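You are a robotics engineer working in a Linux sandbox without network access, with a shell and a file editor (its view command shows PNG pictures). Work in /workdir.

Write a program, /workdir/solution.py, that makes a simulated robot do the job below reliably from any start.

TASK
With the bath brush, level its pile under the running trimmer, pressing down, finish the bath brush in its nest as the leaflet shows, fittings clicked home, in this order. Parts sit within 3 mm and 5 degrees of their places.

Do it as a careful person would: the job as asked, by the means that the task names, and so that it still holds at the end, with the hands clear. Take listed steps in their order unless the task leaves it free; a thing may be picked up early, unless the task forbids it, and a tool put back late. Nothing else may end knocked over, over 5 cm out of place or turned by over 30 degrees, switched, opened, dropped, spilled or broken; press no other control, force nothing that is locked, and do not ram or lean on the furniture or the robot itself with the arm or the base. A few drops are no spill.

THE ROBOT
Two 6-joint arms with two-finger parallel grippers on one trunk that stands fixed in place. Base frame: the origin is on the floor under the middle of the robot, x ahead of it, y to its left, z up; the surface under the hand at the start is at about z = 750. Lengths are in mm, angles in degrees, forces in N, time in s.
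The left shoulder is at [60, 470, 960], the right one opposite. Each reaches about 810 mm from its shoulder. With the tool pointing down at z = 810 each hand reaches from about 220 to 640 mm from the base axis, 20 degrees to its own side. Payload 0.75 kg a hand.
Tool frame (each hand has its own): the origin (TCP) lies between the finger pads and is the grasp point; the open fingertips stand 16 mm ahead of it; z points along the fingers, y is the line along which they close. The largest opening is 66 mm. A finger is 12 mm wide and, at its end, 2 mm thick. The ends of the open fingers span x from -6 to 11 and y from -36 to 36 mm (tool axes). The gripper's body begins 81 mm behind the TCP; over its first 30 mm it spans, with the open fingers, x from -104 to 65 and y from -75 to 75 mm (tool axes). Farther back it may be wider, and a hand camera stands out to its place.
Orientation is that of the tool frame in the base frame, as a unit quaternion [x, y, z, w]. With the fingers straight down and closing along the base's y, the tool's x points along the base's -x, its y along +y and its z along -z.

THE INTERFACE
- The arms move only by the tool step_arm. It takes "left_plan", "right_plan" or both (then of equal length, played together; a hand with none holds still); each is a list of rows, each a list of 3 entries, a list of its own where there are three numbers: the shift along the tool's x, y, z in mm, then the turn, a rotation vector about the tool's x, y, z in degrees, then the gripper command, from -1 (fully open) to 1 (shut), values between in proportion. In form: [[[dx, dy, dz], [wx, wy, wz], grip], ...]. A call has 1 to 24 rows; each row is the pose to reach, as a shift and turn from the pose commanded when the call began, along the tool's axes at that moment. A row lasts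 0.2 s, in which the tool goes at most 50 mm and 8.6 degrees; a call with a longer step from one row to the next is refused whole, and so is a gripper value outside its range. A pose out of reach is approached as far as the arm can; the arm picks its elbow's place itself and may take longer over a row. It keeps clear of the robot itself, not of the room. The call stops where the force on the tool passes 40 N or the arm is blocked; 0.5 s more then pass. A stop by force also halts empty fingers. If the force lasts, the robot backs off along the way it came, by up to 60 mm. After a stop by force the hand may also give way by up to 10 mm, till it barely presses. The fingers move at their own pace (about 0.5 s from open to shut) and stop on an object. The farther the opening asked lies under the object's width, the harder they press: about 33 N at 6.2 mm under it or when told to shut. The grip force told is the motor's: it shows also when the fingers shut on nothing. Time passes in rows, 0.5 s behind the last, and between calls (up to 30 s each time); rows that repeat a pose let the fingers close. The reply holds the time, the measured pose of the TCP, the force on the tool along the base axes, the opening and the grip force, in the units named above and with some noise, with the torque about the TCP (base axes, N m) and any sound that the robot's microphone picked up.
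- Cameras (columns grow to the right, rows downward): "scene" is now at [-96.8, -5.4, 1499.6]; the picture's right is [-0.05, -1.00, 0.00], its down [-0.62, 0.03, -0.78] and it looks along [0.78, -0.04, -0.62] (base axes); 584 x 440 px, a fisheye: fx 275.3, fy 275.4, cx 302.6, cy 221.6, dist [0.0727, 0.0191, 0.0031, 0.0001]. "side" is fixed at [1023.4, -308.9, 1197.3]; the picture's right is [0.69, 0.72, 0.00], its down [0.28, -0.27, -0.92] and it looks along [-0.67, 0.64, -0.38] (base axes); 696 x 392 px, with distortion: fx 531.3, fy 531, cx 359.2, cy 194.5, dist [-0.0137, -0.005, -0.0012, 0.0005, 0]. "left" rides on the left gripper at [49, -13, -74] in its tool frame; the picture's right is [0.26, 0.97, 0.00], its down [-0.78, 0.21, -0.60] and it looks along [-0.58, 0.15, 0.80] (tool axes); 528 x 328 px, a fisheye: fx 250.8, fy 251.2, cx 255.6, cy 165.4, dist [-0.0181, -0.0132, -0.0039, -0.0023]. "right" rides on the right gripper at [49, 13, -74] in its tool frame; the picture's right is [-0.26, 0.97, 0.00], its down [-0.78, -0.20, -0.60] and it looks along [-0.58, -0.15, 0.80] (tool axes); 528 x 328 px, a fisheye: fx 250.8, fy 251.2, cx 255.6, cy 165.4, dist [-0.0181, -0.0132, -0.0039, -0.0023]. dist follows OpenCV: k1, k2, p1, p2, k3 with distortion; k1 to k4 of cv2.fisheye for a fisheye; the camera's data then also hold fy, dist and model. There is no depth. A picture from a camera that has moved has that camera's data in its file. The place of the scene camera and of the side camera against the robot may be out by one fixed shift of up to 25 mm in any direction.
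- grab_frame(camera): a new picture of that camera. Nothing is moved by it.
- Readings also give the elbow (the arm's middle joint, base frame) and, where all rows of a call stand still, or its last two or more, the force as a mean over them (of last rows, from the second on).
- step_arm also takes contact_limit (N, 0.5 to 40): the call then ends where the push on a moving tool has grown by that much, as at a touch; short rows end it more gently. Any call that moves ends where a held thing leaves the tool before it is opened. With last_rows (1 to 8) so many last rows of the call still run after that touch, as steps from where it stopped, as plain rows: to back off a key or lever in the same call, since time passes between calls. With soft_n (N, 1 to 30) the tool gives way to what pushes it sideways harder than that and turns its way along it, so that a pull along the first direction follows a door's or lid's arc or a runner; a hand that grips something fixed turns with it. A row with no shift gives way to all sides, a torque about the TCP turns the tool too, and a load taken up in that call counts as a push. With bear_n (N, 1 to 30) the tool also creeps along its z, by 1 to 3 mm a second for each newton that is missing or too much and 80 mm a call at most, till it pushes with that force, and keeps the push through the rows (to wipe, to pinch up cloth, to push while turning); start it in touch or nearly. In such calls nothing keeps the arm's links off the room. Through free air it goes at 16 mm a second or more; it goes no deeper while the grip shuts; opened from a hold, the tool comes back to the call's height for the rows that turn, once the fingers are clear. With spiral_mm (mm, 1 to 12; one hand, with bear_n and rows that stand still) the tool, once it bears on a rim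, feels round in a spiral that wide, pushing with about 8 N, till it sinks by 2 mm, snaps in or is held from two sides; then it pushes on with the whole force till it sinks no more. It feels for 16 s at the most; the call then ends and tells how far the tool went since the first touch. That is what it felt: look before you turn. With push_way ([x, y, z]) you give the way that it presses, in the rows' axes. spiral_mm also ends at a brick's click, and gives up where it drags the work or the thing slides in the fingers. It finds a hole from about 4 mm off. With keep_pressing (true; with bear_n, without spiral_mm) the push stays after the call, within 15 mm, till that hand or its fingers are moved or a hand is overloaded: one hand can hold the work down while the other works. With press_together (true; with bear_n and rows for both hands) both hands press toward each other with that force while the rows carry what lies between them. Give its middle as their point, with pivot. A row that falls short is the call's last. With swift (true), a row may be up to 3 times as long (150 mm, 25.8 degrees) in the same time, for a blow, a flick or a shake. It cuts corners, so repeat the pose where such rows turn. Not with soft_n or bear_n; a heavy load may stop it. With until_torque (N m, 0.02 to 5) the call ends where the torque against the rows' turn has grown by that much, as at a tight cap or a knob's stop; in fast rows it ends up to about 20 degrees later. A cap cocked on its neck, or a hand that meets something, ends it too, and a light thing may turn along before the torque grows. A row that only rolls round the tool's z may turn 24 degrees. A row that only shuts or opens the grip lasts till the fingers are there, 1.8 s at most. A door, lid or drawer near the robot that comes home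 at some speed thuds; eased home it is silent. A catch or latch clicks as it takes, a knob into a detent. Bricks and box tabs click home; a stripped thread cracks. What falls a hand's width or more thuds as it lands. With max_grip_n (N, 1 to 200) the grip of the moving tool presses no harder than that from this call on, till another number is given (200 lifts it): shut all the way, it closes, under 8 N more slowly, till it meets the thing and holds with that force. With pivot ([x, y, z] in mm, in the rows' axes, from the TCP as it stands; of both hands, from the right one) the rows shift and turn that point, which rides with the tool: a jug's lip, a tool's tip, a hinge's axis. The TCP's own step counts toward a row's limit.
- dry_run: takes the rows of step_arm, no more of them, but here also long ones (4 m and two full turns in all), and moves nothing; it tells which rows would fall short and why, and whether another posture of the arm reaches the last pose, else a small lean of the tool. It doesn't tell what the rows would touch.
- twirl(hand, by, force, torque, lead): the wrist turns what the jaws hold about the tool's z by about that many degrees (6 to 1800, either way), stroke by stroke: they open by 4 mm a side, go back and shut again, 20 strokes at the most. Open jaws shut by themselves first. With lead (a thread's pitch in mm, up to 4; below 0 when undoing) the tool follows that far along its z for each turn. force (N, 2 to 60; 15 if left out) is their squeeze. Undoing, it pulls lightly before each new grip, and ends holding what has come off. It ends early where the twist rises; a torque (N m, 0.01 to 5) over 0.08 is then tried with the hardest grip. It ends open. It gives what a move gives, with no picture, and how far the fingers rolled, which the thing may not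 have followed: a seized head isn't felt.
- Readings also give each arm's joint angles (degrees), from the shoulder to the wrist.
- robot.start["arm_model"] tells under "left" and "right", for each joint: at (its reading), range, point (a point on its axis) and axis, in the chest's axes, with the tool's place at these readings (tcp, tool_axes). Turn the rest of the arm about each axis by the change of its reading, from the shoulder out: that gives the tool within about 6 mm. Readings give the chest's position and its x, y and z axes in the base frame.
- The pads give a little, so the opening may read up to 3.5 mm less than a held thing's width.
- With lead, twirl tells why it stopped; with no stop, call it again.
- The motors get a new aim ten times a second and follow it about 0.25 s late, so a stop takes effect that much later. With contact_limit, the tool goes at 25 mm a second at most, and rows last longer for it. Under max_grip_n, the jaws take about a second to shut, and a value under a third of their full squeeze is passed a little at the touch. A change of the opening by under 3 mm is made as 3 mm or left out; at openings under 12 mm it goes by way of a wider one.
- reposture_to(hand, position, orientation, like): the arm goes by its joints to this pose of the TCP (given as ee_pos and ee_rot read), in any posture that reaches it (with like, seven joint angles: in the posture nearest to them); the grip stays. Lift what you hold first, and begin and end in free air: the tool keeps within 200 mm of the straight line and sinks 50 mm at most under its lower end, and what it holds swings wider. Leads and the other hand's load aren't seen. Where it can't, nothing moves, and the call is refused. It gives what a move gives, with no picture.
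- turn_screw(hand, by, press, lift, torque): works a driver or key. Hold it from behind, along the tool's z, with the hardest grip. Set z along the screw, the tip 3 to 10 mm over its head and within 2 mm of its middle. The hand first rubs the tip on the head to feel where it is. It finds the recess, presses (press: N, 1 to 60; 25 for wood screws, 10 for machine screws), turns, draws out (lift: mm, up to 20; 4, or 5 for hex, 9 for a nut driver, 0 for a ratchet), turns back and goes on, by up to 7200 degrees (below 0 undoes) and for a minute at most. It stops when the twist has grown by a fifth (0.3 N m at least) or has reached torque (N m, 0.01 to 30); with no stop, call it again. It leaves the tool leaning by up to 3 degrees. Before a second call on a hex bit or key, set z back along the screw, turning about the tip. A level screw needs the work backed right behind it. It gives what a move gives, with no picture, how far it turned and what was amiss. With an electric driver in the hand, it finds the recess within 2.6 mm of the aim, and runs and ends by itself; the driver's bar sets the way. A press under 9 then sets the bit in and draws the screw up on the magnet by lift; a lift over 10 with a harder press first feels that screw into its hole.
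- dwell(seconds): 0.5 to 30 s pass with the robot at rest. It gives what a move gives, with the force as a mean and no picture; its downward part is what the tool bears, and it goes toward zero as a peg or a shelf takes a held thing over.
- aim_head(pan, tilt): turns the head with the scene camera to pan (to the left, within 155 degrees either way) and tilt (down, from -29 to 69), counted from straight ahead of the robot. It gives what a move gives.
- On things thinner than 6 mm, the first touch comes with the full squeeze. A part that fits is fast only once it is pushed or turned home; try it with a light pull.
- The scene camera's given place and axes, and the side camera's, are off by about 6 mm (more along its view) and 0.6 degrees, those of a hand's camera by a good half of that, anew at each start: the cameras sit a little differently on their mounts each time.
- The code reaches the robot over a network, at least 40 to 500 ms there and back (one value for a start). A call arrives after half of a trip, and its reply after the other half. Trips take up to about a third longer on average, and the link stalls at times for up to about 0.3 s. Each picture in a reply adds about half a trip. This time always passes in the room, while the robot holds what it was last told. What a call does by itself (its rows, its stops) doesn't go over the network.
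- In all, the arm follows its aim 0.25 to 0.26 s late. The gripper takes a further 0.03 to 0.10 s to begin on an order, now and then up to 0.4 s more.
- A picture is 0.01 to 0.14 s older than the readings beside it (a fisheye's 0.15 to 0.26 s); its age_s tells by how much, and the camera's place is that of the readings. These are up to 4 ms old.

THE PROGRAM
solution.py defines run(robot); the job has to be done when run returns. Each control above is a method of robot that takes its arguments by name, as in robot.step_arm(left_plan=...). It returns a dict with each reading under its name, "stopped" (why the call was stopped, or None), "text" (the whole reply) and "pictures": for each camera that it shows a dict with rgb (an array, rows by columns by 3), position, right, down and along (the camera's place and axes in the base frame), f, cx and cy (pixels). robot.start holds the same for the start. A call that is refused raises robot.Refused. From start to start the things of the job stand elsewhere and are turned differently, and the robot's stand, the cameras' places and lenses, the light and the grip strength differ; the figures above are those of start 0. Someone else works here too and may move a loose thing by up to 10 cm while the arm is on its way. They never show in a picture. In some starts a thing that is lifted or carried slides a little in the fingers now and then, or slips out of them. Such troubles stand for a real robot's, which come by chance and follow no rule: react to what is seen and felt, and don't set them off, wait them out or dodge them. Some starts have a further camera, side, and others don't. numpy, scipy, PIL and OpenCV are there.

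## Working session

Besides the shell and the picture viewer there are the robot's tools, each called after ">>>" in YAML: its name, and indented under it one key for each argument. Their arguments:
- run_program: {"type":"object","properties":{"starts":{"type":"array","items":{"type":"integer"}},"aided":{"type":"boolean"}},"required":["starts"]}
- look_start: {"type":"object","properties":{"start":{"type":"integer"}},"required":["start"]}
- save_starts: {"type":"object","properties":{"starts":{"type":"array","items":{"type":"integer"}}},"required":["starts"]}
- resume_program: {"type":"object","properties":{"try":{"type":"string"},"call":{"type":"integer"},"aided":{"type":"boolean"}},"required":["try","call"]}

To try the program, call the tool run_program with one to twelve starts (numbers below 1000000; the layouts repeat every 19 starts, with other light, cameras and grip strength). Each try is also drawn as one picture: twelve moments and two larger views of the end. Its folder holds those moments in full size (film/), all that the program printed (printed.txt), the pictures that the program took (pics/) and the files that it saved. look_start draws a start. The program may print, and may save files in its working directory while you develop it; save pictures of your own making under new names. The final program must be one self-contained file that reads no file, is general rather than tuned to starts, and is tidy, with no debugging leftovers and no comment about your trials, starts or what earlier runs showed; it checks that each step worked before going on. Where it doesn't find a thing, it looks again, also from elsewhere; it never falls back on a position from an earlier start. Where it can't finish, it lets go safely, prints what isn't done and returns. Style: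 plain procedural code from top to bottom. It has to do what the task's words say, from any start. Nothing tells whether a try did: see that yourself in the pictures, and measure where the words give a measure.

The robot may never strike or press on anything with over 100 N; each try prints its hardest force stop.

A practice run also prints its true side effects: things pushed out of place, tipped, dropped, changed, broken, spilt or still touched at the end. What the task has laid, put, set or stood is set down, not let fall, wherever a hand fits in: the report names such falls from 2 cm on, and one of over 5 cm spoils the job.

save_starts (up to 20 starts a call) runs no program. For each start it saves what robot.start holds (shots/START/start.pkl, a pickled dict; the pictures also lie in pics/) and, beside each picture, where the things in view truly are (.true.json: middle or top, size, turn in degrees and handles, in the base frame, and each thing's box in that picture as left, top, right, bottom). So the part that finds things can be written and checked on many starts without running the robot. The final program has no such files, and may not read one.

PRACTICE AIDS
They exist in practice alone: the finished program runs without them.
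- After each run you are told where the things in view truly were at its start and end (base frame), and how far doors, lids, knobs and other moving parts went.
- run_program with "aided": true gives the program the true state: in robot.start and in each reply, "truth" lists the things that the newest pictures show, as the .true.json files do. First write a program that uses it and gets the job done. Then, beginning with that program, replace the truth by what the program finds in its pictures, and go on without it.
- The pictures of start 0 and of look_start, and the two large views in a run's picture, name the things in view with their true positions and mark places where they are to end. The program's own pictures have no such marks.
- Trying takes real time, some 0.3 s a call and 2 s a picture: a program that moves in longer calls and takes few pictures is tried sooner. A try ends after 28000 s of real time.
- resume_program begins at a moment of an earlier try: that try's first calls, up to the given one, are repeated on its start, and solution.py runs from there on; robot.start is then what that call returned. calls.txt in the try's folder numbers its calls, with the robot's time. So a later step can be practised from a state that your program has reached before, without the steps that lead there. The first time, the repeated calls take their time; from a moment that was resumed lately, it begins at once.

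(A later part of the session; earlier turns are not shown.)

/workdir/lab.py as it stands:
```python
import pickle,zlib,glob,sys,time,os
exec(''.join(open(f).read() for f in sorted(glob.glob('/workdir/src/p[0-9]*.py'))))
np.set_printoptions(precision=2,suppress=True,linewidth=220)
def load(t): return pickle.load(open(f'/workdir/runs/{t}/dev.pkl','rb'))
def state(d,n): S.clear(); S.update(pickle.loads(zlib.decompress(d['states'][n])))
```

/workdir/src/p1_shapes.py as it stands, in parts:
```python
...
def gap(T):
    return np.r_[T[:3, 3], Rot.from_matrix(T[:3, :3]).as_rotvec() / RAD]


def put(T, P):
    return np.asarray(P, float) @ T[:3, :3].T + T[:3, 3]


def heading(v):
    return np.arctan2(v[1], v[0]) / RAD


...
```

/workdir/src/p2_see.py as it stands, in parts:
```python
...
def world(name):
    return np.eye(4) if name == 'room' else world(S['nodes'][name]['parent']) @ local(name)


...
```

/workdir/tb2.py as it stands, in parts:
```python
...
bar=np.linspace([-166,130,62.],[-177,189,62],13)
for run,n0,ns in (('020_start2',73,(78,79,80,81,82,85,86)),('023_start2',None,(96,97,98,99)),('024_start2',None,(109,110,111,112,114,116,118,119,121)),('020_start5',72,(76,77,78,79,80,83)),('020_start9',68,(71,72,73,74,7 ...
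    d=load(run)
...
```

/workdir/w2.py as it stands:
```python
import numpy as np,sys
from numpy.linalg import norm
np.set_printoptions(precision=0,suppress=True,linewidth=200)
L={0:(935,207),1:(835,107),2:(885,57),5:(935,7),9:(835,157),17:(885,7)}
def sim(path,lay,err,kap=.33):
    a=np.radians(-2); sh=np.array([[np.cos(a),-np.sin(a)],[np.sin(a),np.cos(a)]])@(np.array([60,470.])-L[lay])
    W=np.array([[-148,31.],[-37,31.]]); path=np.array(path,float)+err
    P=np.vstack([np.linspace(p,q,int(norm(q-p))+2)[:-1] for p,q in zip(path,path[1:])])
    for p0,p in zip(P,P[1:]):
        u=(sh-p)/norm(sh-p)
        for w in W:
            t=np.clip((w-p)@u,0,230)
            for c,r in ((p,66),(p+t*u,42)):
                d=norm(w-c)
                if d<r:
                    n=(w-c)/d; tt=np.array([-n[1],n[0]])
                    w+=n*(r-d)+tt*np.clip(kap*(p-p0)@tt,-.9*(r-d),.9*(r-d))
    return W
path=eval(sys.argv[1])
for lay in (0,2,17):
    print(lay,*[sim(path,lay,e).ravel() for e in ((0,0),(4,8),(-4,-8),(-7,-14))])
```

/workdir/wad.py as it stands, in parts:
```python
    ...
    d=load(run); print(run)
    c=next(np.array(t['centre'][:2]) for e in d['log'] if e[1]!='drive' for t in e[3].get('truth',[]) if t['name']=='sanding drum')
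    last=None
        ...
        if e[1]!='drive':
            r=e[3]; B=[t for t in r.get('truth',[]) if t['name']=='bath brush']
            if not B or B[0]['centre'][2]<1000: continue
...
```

```bash
cd /workdir && sed -i 's/for lay in (0,2,17)/for lay in (0,17)/' w2.py; for p in "[(-250,66),(-108,62),(-130,15),(-64,-24),(-30,-16),(0,-4),(20,10),(36,24),(0,0),(-60,0),(-125,12)]" "[(-250,70),(-135,70),(-112,58),(-135,12),(-64,-22),(-30,-14),(0,-4),(20,10),(36,24),(0,0),(-60,0),(-135,12)]" "[(-250,68),(-135,68),(-115,55),(-132,20),(-64,-16),(-30,-12),(0,-4),(20,10),(36,24),(0,0),(-60,0),(-132,20)]"; do python w2.py "$p"; done
python - <<'EOF'
exec(open('lab.py').read())
for run,ns in (('020_start9',(24,50,54,65,68,77,86)),('020_start2',(24,53,58,70,73,83)),('020_start5',(24,53,58,70,72))):
    d=load(run)
    c=next(np.array(t['centre']) for e in d['log'] if e[1]!='drive' for t in e[3].get('truth',[]) if t['name']=='sanding drum')
    for n in ns:
        state(d,n); r=[e[3] for e in d['log'] if e[0]==n and e[1]!='drive'][0]
        B=[t for t in r['truth'] if t['name']=='bath brush']
        print(run,n,gap(world('trimmer'))-[c[0],c[1],990,0,0,0], (put(world('brush'),(77,0,23))-B[0]['centre'], heading(world('brush')[:,0]).round(1),B[0]['yaw']) if B else '')
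EOF
```

```text
0 [-34. -85.  10.  85.] [-82. -78.  43.  98.] [ 58. -49.  -8.  72.] [ 75.  57. -13.  67.]
17 [-34. -85.  11.  86.] [-82. -78.  43.  98.] [ 58. -49.   3.  81.] [75. 57. -1. 76.]
0 [-54. -87.  14.  86.] [-95. -71.  42.  98.] [ 17. -75.  -7.  72.] [ 95.   5. -12.  67.]
17 [-54. -87.  14.  86.] [-95. -71.  42.  98.] [ 17. -75.   3.  80.] [95.  5. -1. 75.]
0 [-50. -81.  31.  90.] [-86. -69.  60.  95.] [ 22. -73.   2.  75.] [ 95.   4. -10.  66.]
17 [-50. -81.  31.  90.] [-86. -69.  60.  95.] [ 22. -73.   7.  79.] [95.  4.  1. 75.]
020_start9 24 [-5.81  2.94  0.58 -0.5   0.08  1.97] (array([-2.55,  1.52, -0.01]), np.float64(-91.1), -91.0)
020_start9 50 [-5.85  2.26  0.2  -0.41  0.1   2.24] (array([-2.92,  2.48, -0.58]), np.float64(156.1), 157.0)
020_start9 54 [-5.93  1.68  0.86 -0.36  0.11  2.33] (array([-3.07,  2.74, -1.42]), np.float64(156.8), 157.0)
020_start9 65 [-5.33  0.29  0.1  -0.23  0.1   2.38] (array([-2.87,  2.  ,  0.12]), np.float64(156.9), 157.0)
020_start9 68 [-6.72 -2.17 -0.08 -0.2   0.11  2.21] (array([-5.17, -0.13,  0.02]), np.float64(156.7), 157.0)
020_start9 77 [-6.94 -1.93 -0.21 -0.19  0.14  2.2 ] (array([-3.63, -0.74, -1.14]), np.float64(174.9), 175.0)
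020_start9 86 [-7.35 -1.79 -0.29 -0.15  0.15  2.23] (array([-5.  , -2.19, -1.4 ]), np.float64(156.1), 156.0)
020_start2 24 [ 2.44 -4.67  2.67  0.23 -0.24  1.54] (array([ 4.12, -1.65, -0.  ]), np.float64(-91.9), -91.0)
020_start2 53 [ 0.79 -7.91  2.48  0.31 -0.09  1.5 ] (array([ 1.08, -4.05,  6.43]), np.float64(150.5), 151.0)
020_start2 58 [ 1.14 -8.09  2.47  0.3  -0.05  1.37] (array([ 1.2 , -4.49,  3.14]), np.float64(150.6), 151.0)
020_start2 70 [ 1.71 -8.19  2.55  0.27 -0.13  1.36] (array([ 0.49, -5.36,  2.68]), np.float64(150.6), 151.0)
020_start2 73 [ 1.18 -9.21  2.38  0.29 -0.1   1.33] (array([ 0.77, -5.55,  1.28]), np.float64(150.6), 151.0)
020_start2 83 [ 1.02 -9.18  2.34  0.29 -0.09  1.33] (array([ 39.66, -11.86,  -5.93]), np.float64(155.1), 148.0)
020_start5 24 [12.14 -3.69 -5.3  -0.48 -0.08  1.49] (array([ 8.63, -4.47, -0.01]), np.float64(-88.8), -89.0)
020_start5 53 [ 4.05  4.16 -1.98 -0.39 -0.46  1.54] (array([ 0.81,  5.62, 12.61]), np.float64(151.4), 150.0)
020_start5 58 [ 3.71  4.71 -2.15 -0.42 -0.41  1.45] (array([1.23, 4.89, 0.94]), np.float64(151.9), 151.0)
020_start5 70 [ 2.83  5.35 -2.39 -0.37 -0.33  1.39] (array([ 1.64,  4.86, -3.13]), np.float64(151.2), 150.0)
020_start5 72 [ 1.43  4.17 -1.75 -0.31 -0.46  1.21] (array([-0.64,  3.7 , -2.92]), np.float64(151.0), 150.0)
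```

```bash
cd /workdir && wc -l src/*.py && cat src/p1_shapes.py
```

```text
   89 src/dev.py
  206 src/p1_shapes.py
  293 src/p2_see.py
  287 src/p3_move.py
   71 src/p4_start.py
  320 src/p5_job.py
 1266 total
"""Level the pile of a bath brush under the trimmer, then finish the brush in its nest.

Wire models of the things are fitted to the edges in the pictures. One Kalman filter holds
their poses together with the errors of the arms and cameras. The arms are moved by their
joints, with sag, friction and the wanted push added to each command.
Lengths are in mm, angles in degrees and forces in N; a pose is a 4 x 4 matrix.
"""
import cv2
import numpy as np
from numpy.linalg import inv, norm
from scipy.spatial import ConvexHull
from scipy.spatial.transform import Rotation as Rot

RAD = np.pi / 180
HANDS = ('left', 'right')
SIDE = {'left': -1.0, 'right': 1.0}
BENCH_Z, BOARD_Z, TRIMMER_Z = 750.0, 766.0, 990.0
S = {}  # all that is known during a run


class Trouble(Exception):
    """A step cannot be done."""


class Lost(Trouble):
    """A part is not where it should be."""


# ---------------------------------------------------------------- poses

def frame(p=(0, 0, 0), R=np.eye(3)):
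    p = np.asarray(p, float)
    T = np.zeros(np.broadcast_shapes(p.shape[:-1], R.shape[:-2]) + (4, 4))
    T[..., :3, :3], T[..., :3, 3], T[..., 3, 3] = R, p, 1
    return T


def turn(axes, *angles):
    angles = np.stack(np.broadcast_arrays(*angles), -1).astype(float)
    R = Rot.from_euler(axes, angles.reshape(-1, len(axes)), degrees=True).as_matrix()
    return frame(R=R.reshape(angles.shape[:-1] + (3, 3)))


def flat(x=0.0, y=0.0, z=0.0, yaw=0.0):
    return frame(np.stack(np.broadcast_arrays(x, y, z), -1)) @ turn('Z', yaw)


def up(dz):
    return flat(z=dz)


def nudge(d):
    return frame(d[:3], Rot.from_rotvec(d[3:] * RAD).as_matrix())


def gap(T):
    return np.r_[T[:3, 3], Rot.from_matrix(T[:3, :3]).as_rotvec() / RAD]


def put(T, P):
    return np.asarray(P, float) @ T[:3, :3].T + T[:3, 3]


def heading(v):
    return np.arctan2(v[1], v[0]) / RAD


def lean(T):
    return np.arccos(np.clip(T[..., 2, 2], -1, 1)) / RAD


def grid(*values):
    return [a.ravel() for a in np.meshgrid(*values)]


def adjoint(T):
    """Takes a small motion in the axes of T to the axes that T is given in."""
    A = np.zeros((6, 6))
    A[:3, :3] = A[3:, 3:] = T[:3, :3]
    A[:3, 3:] = np.cross(T[:3, 3], T[:3, :3].T).T * RAD
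    return A


# ---------------------------------------------------------------- shapes

def ring(r, z, x=0.0, y=0.0, n=32):
    a = np.arange(n) * 2 * np.pi / n
    return np.c_[x + r * np.cos(a), y + r * np.sin(a), np.full(n, float(z))]


def rect(x0, x1, y0, y1, z):
    return np.array([[x0, y0, z], [x1, y0, z], [x1, y1, z], [x0, y1, z]], float)


def solid(tone, *points):
    """A convex body. Its outline is sought in that tone; with no tone it only hides others."""
    v = np.vstack(points).astype(float)
    hull = ConvexHull(v)
    edges, faces = [], []
    for f, (corners, neighbours) in enumerate(zip(hull.simplices, hull.neighbors)):
        for k, g in enumerate(neighbours):
            if g > f and hull.equations[f, :3] @ hull.equations[g, :3] < 0.99999:
                edges.append(np.delete(corners, k))
                faces.append(hull.equations[[f, g]])
    planes = np.unique(hull.equations.round(4), axis=0)
    return dict(tone=tone, v=v, e=np.array(edges), faces=np.array(faces), planes=planes)


def box(tone, x0, x1, y0, y1, z0, z1):
    return solid(tone, rect(x0, x1, y0, y1, z0), rect(x0, x1, y0, y1, z1))


def post(tone, r, z0, z1, x=0.0, y=0.0, n=32):
    return solid(tone, ring(r, z0, x, y, n), ring(r, z1, x, y, n))


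def mark(tone, v, closed=True):
    """A line or the rim of a hole on a face."""
    i = np.arange(len(v) if closed else len(v) - 1)
    return dict(tone=tone, v=v, e=np.c_[i, (i + 1) % len(v)])


def finger(side):
    """A finger, from the middle of its tip's inner edge."""
    tip = [[5.05, 0, 0], [-5.05, 0, 0], [5.05, 1, 0], [-5.05, 1, 0],
           [8.12, 1.62, -15], [8.12, 7.32, -15], [-10.27, 1.39, -15], [-10.27, 5.2, -15]]
    blade = [[8.5, 1.2, -14.6], [8.5, 7.7, -14.6], [-10.7, 1, -14.6], [-10.7, 5.6, -14.6],
             [15.5, 5.5, -50.8], [15.5, 22.4, -50.8], [-28.7, 6.3, -67.8], [-28.7, 20, -67.8]]
    knuckle = [ring(8.6, y, 14.7, -66.8, 12)[:, [0, 2, 1]] for y in (5, 26)]
    knuckle.append([[13.7, 4, -47], [13.7, 20, -47], [-10, 4, -52], [-30.4, 5, -66], [-30.4, 26, -66]])
    mirror = np.array([1, side, 1])
    return [solid('dark', mirror * tip), solid(None, mirror * blade), solid(None, mirror * np.vstack(knuckle)),
            box(None, -21, 17, 5 * side, 26 * side, -97, -67)]


NEST = flat(-165.1, -54.8)
PINS = put(NEST, [(x, side * y, 0) for x, y in ((-33.8, 33.7), (33.8, 33.7), (165.6, 22.6)) for side in (-1, 1)])
HANDLE_END, HANDLE_TOP = 195.5, 18.0
PAD_X, GRIP_X, RIVET_PITCH, EYELET_X = 64.0, 124.3, 27.5, 181.6
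TABLE = np.array([[-231.8, -107, 0], [-245.8, 35.5, 0], [-135.6, 132.2, 0], [146, 133.7, 0], [143, -83, 0]])
CARD = np.array([[0, -208, 4], [0, 208, 4], [151, 208, 264], [151, -208, 264]])

# What the things look like. The origin of a loose part is the middle of its foot (the brush:
# of its head), that of the board lies in its top, that of the trimmer on its table under the drum.
LOOKS = {
    'finger -': finger(-1),
    'finger +': finger(1),
    'board': [box('wood', -229, 229, -109, 109, -16, 0), box('dark', 74.7, 214.5, -4.8, 89.9, 0, 8),
              mark('line', put(NEST, ring(41.7, 0.4, n=64))),
              mark('line', put(NEST, rect(38, 194.6, -16.7, 16.7, 0.4)), closed=False)]
             + [post('grey', 3.6, 0, 7, x, y) for x, y, _ in PINS],
    'brush': [box('blue', 38, 195.1, -16.7, 16.7, 0, HANDLE_TOP), post('blue', 41.6, 0, 18),
              solid(None, ring(38, 16), ring(47, 46)),
              mark('dark', ring(3.8, HANDLE_TOP, PAD_X)), mark('dark', ring(5.45, HANDLE_TOP, EYELET_X))]
             + [mark('dark', ring(3.0, HANDLE_TOP, GRIP_X + k * RIVET_PITCH)) for k in (-1, 0, 1)],
    'grip': [box('brown', -41.6, 41.6, -12, 12, 0, 11)]
            + [mark('dark', ring(3.25, 11, k * RIVET_PITCH)) for k in (-1, 0, 1)],
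    'rivet': [post('brass', 5.7, 22.8, 27.6), post('any', 3.0, 0, 22.8), mark('brass', ring(5.7, 27.6))],
    'pad': [post('red', 9.7, 11.7, 19.5), post('red', 3.5, 0, 11.7)],
    'eyelet': [post('any', 9, 17.3, 22.4), post('any', 5.3, 0, 17.3),
               mark('dark', ring(3.1, 22.4)), mark('grey', ring(9.05, 22.4))],
    'loop': [solid('light', *[ring(8.8 + 2.2 * np.cos(a), 2.2 * np.sin(a), 0, 24.5)[:, [0, 2, 1]]
                              for a in np.linspace(-np.pi / 2, np.pi / 2, 7)]),
             post('light', 5.85, 14, 16), post('light', 3, 0, 14)],
    'trimmer': [solid('any', TABLE, TABLE - (0, 0, 5)),
                solid('dark', *[ring(20, y, 0, 54)[:, [0, 2, 1]] for y in (-66, 66)]),
                box('dark', -34, 25, -84, 84, 76, 104.5), box('light', -65.8, 23, -105, 88, 104.5, 111.7),
                box('any', -131.7, 130, 126.2, 203, 27.8, 85), post('red', 10.6, -185, 146.5, -109.5, 177.3),
                box('green', -128.8, 130, 145.5, 212.5, 146.5, 167.7), post('green', 36, -186, -6, -28.7, 4),
                post('green', 90, 20.7, 153, -12.4, 318.3), post('dark', 84.6, -120, 20.7, -12.4, 318.3),
                solid('green', *[ring(r, z, 9.3, 177.8) for r, z in ((62, 237), (66, 243), (62, 249))]),
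                solid('dark', *[ring(15.3, x, 13.6, 218)[:, [2, 0, 1]] for x in (159, 167)]),
                post(None, 44, -240, -56, -285, 132.5)],
    'leaflet': [solid('light', CARD, CARD + (2, 0, -1))],
}

# What the arms have to keep clear of. The stacks of brushes stand at the trimmer's foot.
BULK = {
    'room': [box(None, -900, 2000, -2000, 2000, 0, BENCH_Z), box(None, -400, 175, -700, 700, 0, 836),
             box(None, -200, -20, -90, 90, 0, 1600)]
            + [post(None, 85, 0, 1000, 60, y, 8) for y in (-470, 470)],
    'board': [box(None, -230, 230, -110, 110, -40, 0), box(None, 75, 215, -5, 90, -20, 8)]
             + [post(None, 4, -20, 7, x, y, 8) for x, y, _ in PINS],
    'leaflet': [solid(None, CARD, CARD * (1.15, 1, 0))],
    'trimmer': [solid(None, TABLE, TABLE - (0, 0, 12)), box(None, -66, 30, -110, 130, 80, 115),
                box(None, -131, 130, 126, 205, 28, 250), box(None, -170, -131, 132, 187, 58, 66),
                post(None, 13, -240, 28, -105, 176, 8), post(None, 98, -240, 160, -12, 318, 8),
                post(None, 48, -240, -56, -285, 132.5, 8), post(None, 48, -240, -104, -289, 318, 8),
                post(None, 48, -240, -194, -335, 8, 8), box(None, -235, 200, -420, 420, -240, -150)],
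    'brush': [post(None, 48, 0, 46, n=8), box(None, 0, 196, -17, 17, 0, HANDLE_TOP)],
    'grip': [box(None, -42, 42, -12, 12, 0, 11)],
    'rivet': [post(None, 6, 0, 28, n=8)],
    'pad': [post(None, 10, 0, 20, n=8)],
    'eyelet': [post(None, 9, 0, 23, n=8)],
    'loop': [box(None, -11, 11, -5, 5, 0, 36)],
}

# Where the parts are first looked for, in the axes of the board.
LAID_OUT = {'brush': (-164.5, 52.4), 'grip': (144.8, -54.8), 'rivet 1': (95, 15), 'rivet 2': (145, 15),
            'rivet 3': (195, 15), 'pad': (95, 70), 'eyelet': (145, 70), 'loop': (195, 70)}


def kind(name):
    return name[-8:] if 'finger' in name else name.split()[0]
```

```bash
cd /workdir && cat src/p2_see.py
```

```text
# ---------------------------------------------------------------- edges in a picture

TONES = {'any': (0, 0, 0), 'line': (0, 0, 0), 'dark': (-.5, -.5, -.5), 'light': (.3, .5, .7),
         'blue': (-1, 0, 1), 'wood': (1, 0, -1), 'brown': (0, -1, -.6), 'red': (1, -1, 0),
         'brass': (0, 1, -1), 'green': (-1.5, 1.5, 0), 'grey': (-1, 0, 1.3)}


def bend(pic, t):
    k, t2 = pic['dist'], np.minimum(t * t, 1.8)
    return 1 + t2 * (k[0] + t2 * (k[1] + t2 * (k[2] + t2 * k[3])))


def project(pic, X):
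    """Pixels of points given in the axes of a fisheye camera."""
    r = np.hypot(X[..., 0], X[..., 1]) + 1e-9
    t = np.minimum(np.arctan2(r, X[..., 2]), 1.35)
    d = t * bend(pic, t) / r
    return np.stack([pic['f'] * X[..., 0] * d + pic['cx'], pic['fy'] * X[..., 1] * d + pic['cy']], -1)


def on_level(pic, uv, z):
    """Where the rays of pixels meet the level z."""
    x, y = (uv[..., 0] - pic['cx']) / pic['f'], (uv[..., 1] - pic['cy']) / pic['fy']
    t = d = np.hypot(x, y) + 1e-9
    for _ in range(10):
        t = d / bend(pic, t)
    T = world(pic['camera'])
    ray = np.stack([x / d * np.sin(t), y / d * np.sin(t), np.cos(t)], -1) @ T[:3, :3].T
    return T[:3, 3] + ray * (z - T[2, 3]) / np.minimum(ray[..., 2:], -1e-3)


def hidden(part, eye, P):
    normals = part['planes'][:, :3]
    a, b = normals @ eye + part['planes'][:, 3] + 0.15, (P - eye) @ normals.T
    t = -a / np.where(b == 0, 1e-9, b)
    return np.where(b < 0, t, 0).max(1) < np.where(b >= 0, t, 1).min(1, initial=1)


def contour(pic, part, T):
    """Points 4 pixels apart on the contour of a part, with their pixels and outward normals."""
    v, e, eye = put(T, part['v']), part['e'], inv(T)[:, 3]
    if 'faces' in part:
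        front = part['faces'] @ eye > 0
        e = e[front[:, 0] != front[:, 1]]
    t = np.linspace(0, 1, 17)[:, None]
    fine = v[e[:, 0], None] * (1 - t) + v[e[:, 1], None] * t
    fine /= norm(fine, axis=2, keepdims=True)
    arc = np.r_[0, np.cumsum(norm(np.diff(fine, axis=1), axis=2))] * pic['f']
    t, i = np.modf(np.interp(np.arange(2, arc[-1], 4), arc, np.arange(len(arc)) / 16))
    a, b = v[e[i.astype(int)].T]
    X = a + (b - a) * t[:, None]
    uv = project(pic, X)
    n = (project(pic, X + (b - a) * 1e-3) - uv)[:, ::-1] * (1, -1)
    inward = project(pic, X + (v.mean(0) - X) * 1e-3) - uv
    n *= np.where((inward * n).sum(1) > 0, -1, 1)[:, None] / (norm(n, axis=1)[:, None] + 1e-12)
    return X, uv, n


def outline(pic, names):
    """The points of the named things' contours that should show in the picture."""
    back = inv(world(pic['camera']))
    poses = {name: back @ world(name) for name in S['shown']}
    rows = []
    for name in names:
        for part in LOOKS[kind(name)]:
            if part['tone']:
                X, uv, n = contour(pic, part, poses[name])
                rows.append((X, uv, n) + tuple(np.full(len(X), a) for a in (name, part['tone'], len(rows))))
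    o = dict(zip(('X', 'uv', 'n', 'name', 'tone', 'part'), map(np.concatenate, zip(*rows))))
    size = np.array(pic['rgb'].shape[1::-1])
    ok = (o['X'][:, 2] > 0.58 * norm(o['X'], axis=1)) & ((o['uv'] > 4) & (o['uv'] < size - 5)).all(1)
    for name, T in poses.items():
        T = inv(T)
        P = put(T, o['X'])
        for part in LOOKS[kind(name)]:
            if 'planes' in part:
                ok[ok] = ~hidden(part, T[:3, 3], P[ok])
    return {key: value[ok] for key, value in o.items()}


def edges(pic, o, reach):
    """For each point of an outline: how far out the best edge lies (pixels), and how clear it is."""
    s = np.arange(-reach - 2, reach + 2.01, 0.5)
    profile = 0
    for k in (-1.5, 0, 1.5):
        m = np.float32((o['uv'] + o['n'][:, ::-1] * (k, -k))[:, None] + s[:, None] * o['n'][:, None])
        profile = profile + cv2.remap(pic['smooth'], m, None, cv2.INTER_LINEAR, borderMode=cv2.BORDER_REPLICATE) / 3
    fall, s = profile[:, 2:-6] - profile[:, 6:-2], s[5:-5]
    sig = (fall * np.array([TONES[tone] for tone in o['tone']])[:, None]).sum(2)
    plain, line = o['tone'] == 'any', o['tone'] == 'line'
    sig[plain] = norm(fall[plain], axis=2)
    light = profile[line].sum(2)
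    sig[line] = np.minimum(light[:, :-8], light[:, 8:]) - light[:, 4:-4]
    sig /= profile.mean((1, 2))[:, None] + 30
    a, b, c = sig[:, :-2], sig[:, 1:-1], sig[:, 2:]
    merit = np.sqrt(np.maximum(b, 0)) * ((b >= a) & (b > c)) * np.exp(-0.5 * (s / reach) ** 2)
    best = np.arange(len(merit)), merit.argmax(1)
    a, b, c = a[best], b[best], c[best]
    off = s[best[1]] + 0.25 * np.clip((a - c) / np.minimum(a - 2 * b + c, -1e-9), -1, 1)
    return off, np.clip((b - 0.04) / 0.10, 0, 1) * (merit[best] > 0)


def nearness(pic, tone):
    """Half-size maps for 12 directions: how near an edge of that tone lies."""
    if tone not in pic:
        img = cv2.GaussianBlur(pic['smooth'], (0, 0), 0.7)
        level = cv2.blur(img.mean(2), (9, 9)) + 30
        g = img.mean(2) if tone in ('any', 'line') else img @ np.float32(TONES[tone])
        gx, gy, xx, xy, yy = (cv2.Sobel(g, -1, *order) / level for order in ((1, 0), (0, 1), (2, 0), (1, 1), (0, 2)))
        maps = []
        for u, v, _ in ring(1, 0, n=12).tolist():
            m = -gx * u - gy * v
            if tone == 'line':
                m = 2 * (xx * u * u + 2 * xy * u * v + yy * v * v) - abs(m)
            else:
                m = (abs(m) if tone == 'any' else m) - abs(gx * v - gy * u)
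            m = cv2.dilate(np.clip((m - 0.08) / 0.2, 0, 1), np.ones((5, 5)))[::2, ::2]
            m = cv2.GaussianBlur(m, (0, 0), 1.3) - 0.6 * cv2.blur(m, (17, 17))
            maps.append(np.pad(m[1:-1, 1:-1], 1))
        pic[tone] = np.array(maps)
    return pic[tone]


def search(pic, o, T, spread, n=1000):
    """The motion (in the axes T, drawn with that covariance) that lays an outline best on the edges."""
    rng = S['rng']
    some = rng.permutation(len(o['X']))[:150]
    tones, tone = np.unique(o['tone'][some], return_inverse=True)
    maps = np.array([nearness(pic, t) for t in tones])
    way = np.round(heading(o['n'][some].T) / 30).astype(int) % 12
    P, root = put(inv(T), o['X'][some]), np.linalg.cholesky(spread)
    draws = np.vstack([np.zeros(6), rng.normal(size=(2 * n, 6))])
    for k in range(6):
        d = draws @ root.T
        R = T[:3, :3] @ Rot.from_rotvec(d[:, 3:] * RAD).as_matrix()
        X = np.float32(P @ R.transpose(0, 2, 1) + put(T, d[:, :3])[:, None])
        uv = np.clip(project(pic, X) / 2 + 0.5, 0, np.array(maps.shape[:1:-1]) - 1).astype(int)
        merit = maps[tone, way, uv[..., 1], uv[..., 0]].mean(1) - 0.003 * (draws ** 2).sum(1)
        best = draws[np.argsort(-merit)[:40]]
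        draws = np.vstack([best, rng.choice(best, n) + rng.normal(size=(n, 6)) * 0.5 * 0.62 ** k])
    return root @ best[0]


# ---------------------------------------------------------------- what is where

def place(name, parent, T, sd=(0,) * 6):
    """Enter a pose in the filter, or start it afresh: T in its parent's axes, unsure by sd in its own."""
    if name in S['nodes']:
        at = S['nodes'][name]['at']
    else:
        at = slice(len(S['x']), len(S['x']) + 6)
        S['x'], S['cov'] = np.pad(S['x'], (0, 6)), np.pad(S['cov'], (0, 6))
    S['nodes'][name] = dict(parent=parent, T=T, at=at)
    S['x'][at] = S['cov'][at] = S['cov'][:, at] = 0
    doubt(name, sd)
    if kind(name) in LOOKS and name not in S['shown']:
        S['shown'].append(name)


def doubt(name, sd, keep=1.0):
    at = S['nodes'][name]['at']
    S['x'][at] *= keep
    S['cov'][at] *= keep
    S['cov'][:, at] *= keep
    S['cov'][at, at] += np.diag(np.square(sd))


def belief():
    return {key: S[key].copy() for key in ('nodes', 'x', 'cov', 'shown')}


def restore(kept):
    S.update({key: value.copy() for key, value in kept.items()})


def local(name):
    node = S['nodes'][name]
    x = S['x'][node['at']]
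    if name.endswith('joints'):
        return arm(kind(name), S['q'][kind(name)] + x)
    return node['T'] @ nudge(x)


def world(name):
    return np.eye(4) if name == 'room' else world(S['nodes'][name]['parent']) @ local(name)


def between(a, b):
    return inv(world(a)) @ world(b)


def rides_on(name, other):
    return name == other or name != 'room' and rides_on(S['nodes'][name]['parent'], other)


def twists(name):
    """How the pose moves, in the room's axes, with each entry of the filter's state."""
    if name == 'room':
        return np.zeros((6, len(S['x'])))
    node = S['nodes'][name]
    J, A = twists(node['parent']), adjoint(world(name))
    if name.endswith('joints'):
        A = A @ jacobian(kind(name), S['q'][kind(name)] + S['x'][node['at']])
    J[:, node['at']] = A
    return J


def align(pic, name, n=1000):
    """Lay a thing, with all that rides on it, roughly on the picture."""
    o = outline(pic, [other for other in S['shown'] if rides_on(other, name)])
    if len(o['X']) >= 8:
        J = adjoint(inv(world(name))) @ (twists(name) - twists(pic['camera']))
        spread = J @ S['cov'] @ J.T + 1e-6 * np.eye(6)
        d = search(pic, o, between(pic['camera'], name), spread, n)
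        S['x'] += S['cov'] @ J.T @ np.linalg.solve(spread, d)


def fit(pic, names=None, rough=None, n=1000, loosen=(0,) * 6, reach=6):
    """Update the filter from a picture. Tells for each thing what share of its outline was found."""
    names, prior, cov = names or S['shown'], S['x'].copy(), S['cov']
    if rough:
        align(pic, rough, n)
        doubt(rough, loosen)
    for reach in [r for r in (8, 6, 4, 3, 2, 2) if rough or r <= reach]:
        o = outline(pic, names)
        if len(o['X']) < 8:
            S['x'] = prior
            return dict.fromkeys(names, 0.0)
        off, clear = edges(pic, o, reach)
        g = np.stack([((project(pic, o['X'] + e / 100) - o['uv']) * o['n']).sum(1) * 100 for e in np.eye(3)], 1)
        G = np.c_[g, np.cross(o['X'], g) * RAD] @ adjoint(inv(world(pic['camera'])))
        weight = clear / (1 + (off / (0.3 * reach)) ** 2) / max(1, reach / 3) ** 2
        weight /= 1 + np.bincount(o['part'])[o['part']] / 25
        A, b, eye = np.zeros_like(cov), 0, twists(pic['camera'])
        for name in np.unique(o['name']):
            m, J = o['name'] == name, twists(name) - eye
            A += J.T @ (G[m].T * weight[m] @ G[m]) @ J
            b = b + J.T @ (G[m].T * weight[m] @ off[m])
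        after = np.linalg.solve(np.eye(len(cov)) + cov @ A, cov)
        S['x'] = prior + after @ (b + A @ (S['x'] - prior))
    S['cov'] = (after + after.T) / 2
    found = clear * (abs(off) < 1.3)
    return {name: found[o['name'] == name].sum() / max(8, (o['name'] == name).sum()) for name in names}


def camera_pose(pic):
    axes = np.array([pic['right'], pic['down'], pic['along']], float).T
    return frame(pic['position'], Rot.from_matrix(axes).as_matrix())


def picture(camera):
    pic = dict(S['robot'].grab_frame(camera=camera)['pictures'][camera], camera=camera + ' camera')
    pic['dist'] = [float(k) for k in pic['dist']]
    pic['smooth'] = cv2.GaussianBlur(np.float32(pic['rgb']), (0, 0), 0.7)
    if camera in HANDS:
        note_pose(camera, camera_pose(pic) @ inv(frame(TIPS) @ S['nodes'][pic['camera']]['T']), S['q'][camera])
    else:
        S['nodes'][pic['camera']]['T'] = camera_pose(pic)
    return pic


def patches(pic, colour, z):
    """The largest patches of a colour, as poses on the level z with x along their length."""
    img = pic['smooth']
    bright = img[img.sum(2) > np.percentile(img.sum(2), 75)]
    r, g, b = (img / np.median(bright, axis=0)).transpose(2, 0, 1)
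    mask = {'wood': (r > 1.9 * b) & (g > 0.6 * r) & (r > 0.45), 'blue': (b > 1.35 * r + 0.03) & (b > 1.15 * g),
            'green': (g > 1.3 * r + 0.02) & (g > 0.95 * b)}[colour]
    _, label, stats, _ = cv2.connectedComponentsWithStats(
        cv2.morphologyEx(np.uint8(mask), cv2.MORPH_OPEN, np.ones((3, 3))))
    poses = []
    for k in 1 + np.argsort(-stats[1:, cv2.CC_STAT_AREA])[:4]:
        P = on_level(pic, np.argwhere(label == k)[:, ::-1], z)
        middle, (length, width), yaw = cv2.minAreaRect(np.float32(P[:, :2]))
        poses.append(flat(*middle, z, yaw + 90 * (width > length)))
    return poses


def seek(pic, name, guesses, sd, enough, parent='room', n=1000):
    """Try a thing at several poses and keep the one that fits best. Tells how well."""
    before, best, best_share = belief(), None, -1
    for T in guesses:
        place(name, parent, inv(world(parent)) @ T, sd)
        share = fit(pic, [name], name, n, 5 * np.array(sd))[name]
        if share > best_share:
            best, best_share = belief(), share
        restore(before)
        if share > enough:
            break
    restore(best or before)
    return best_share
```

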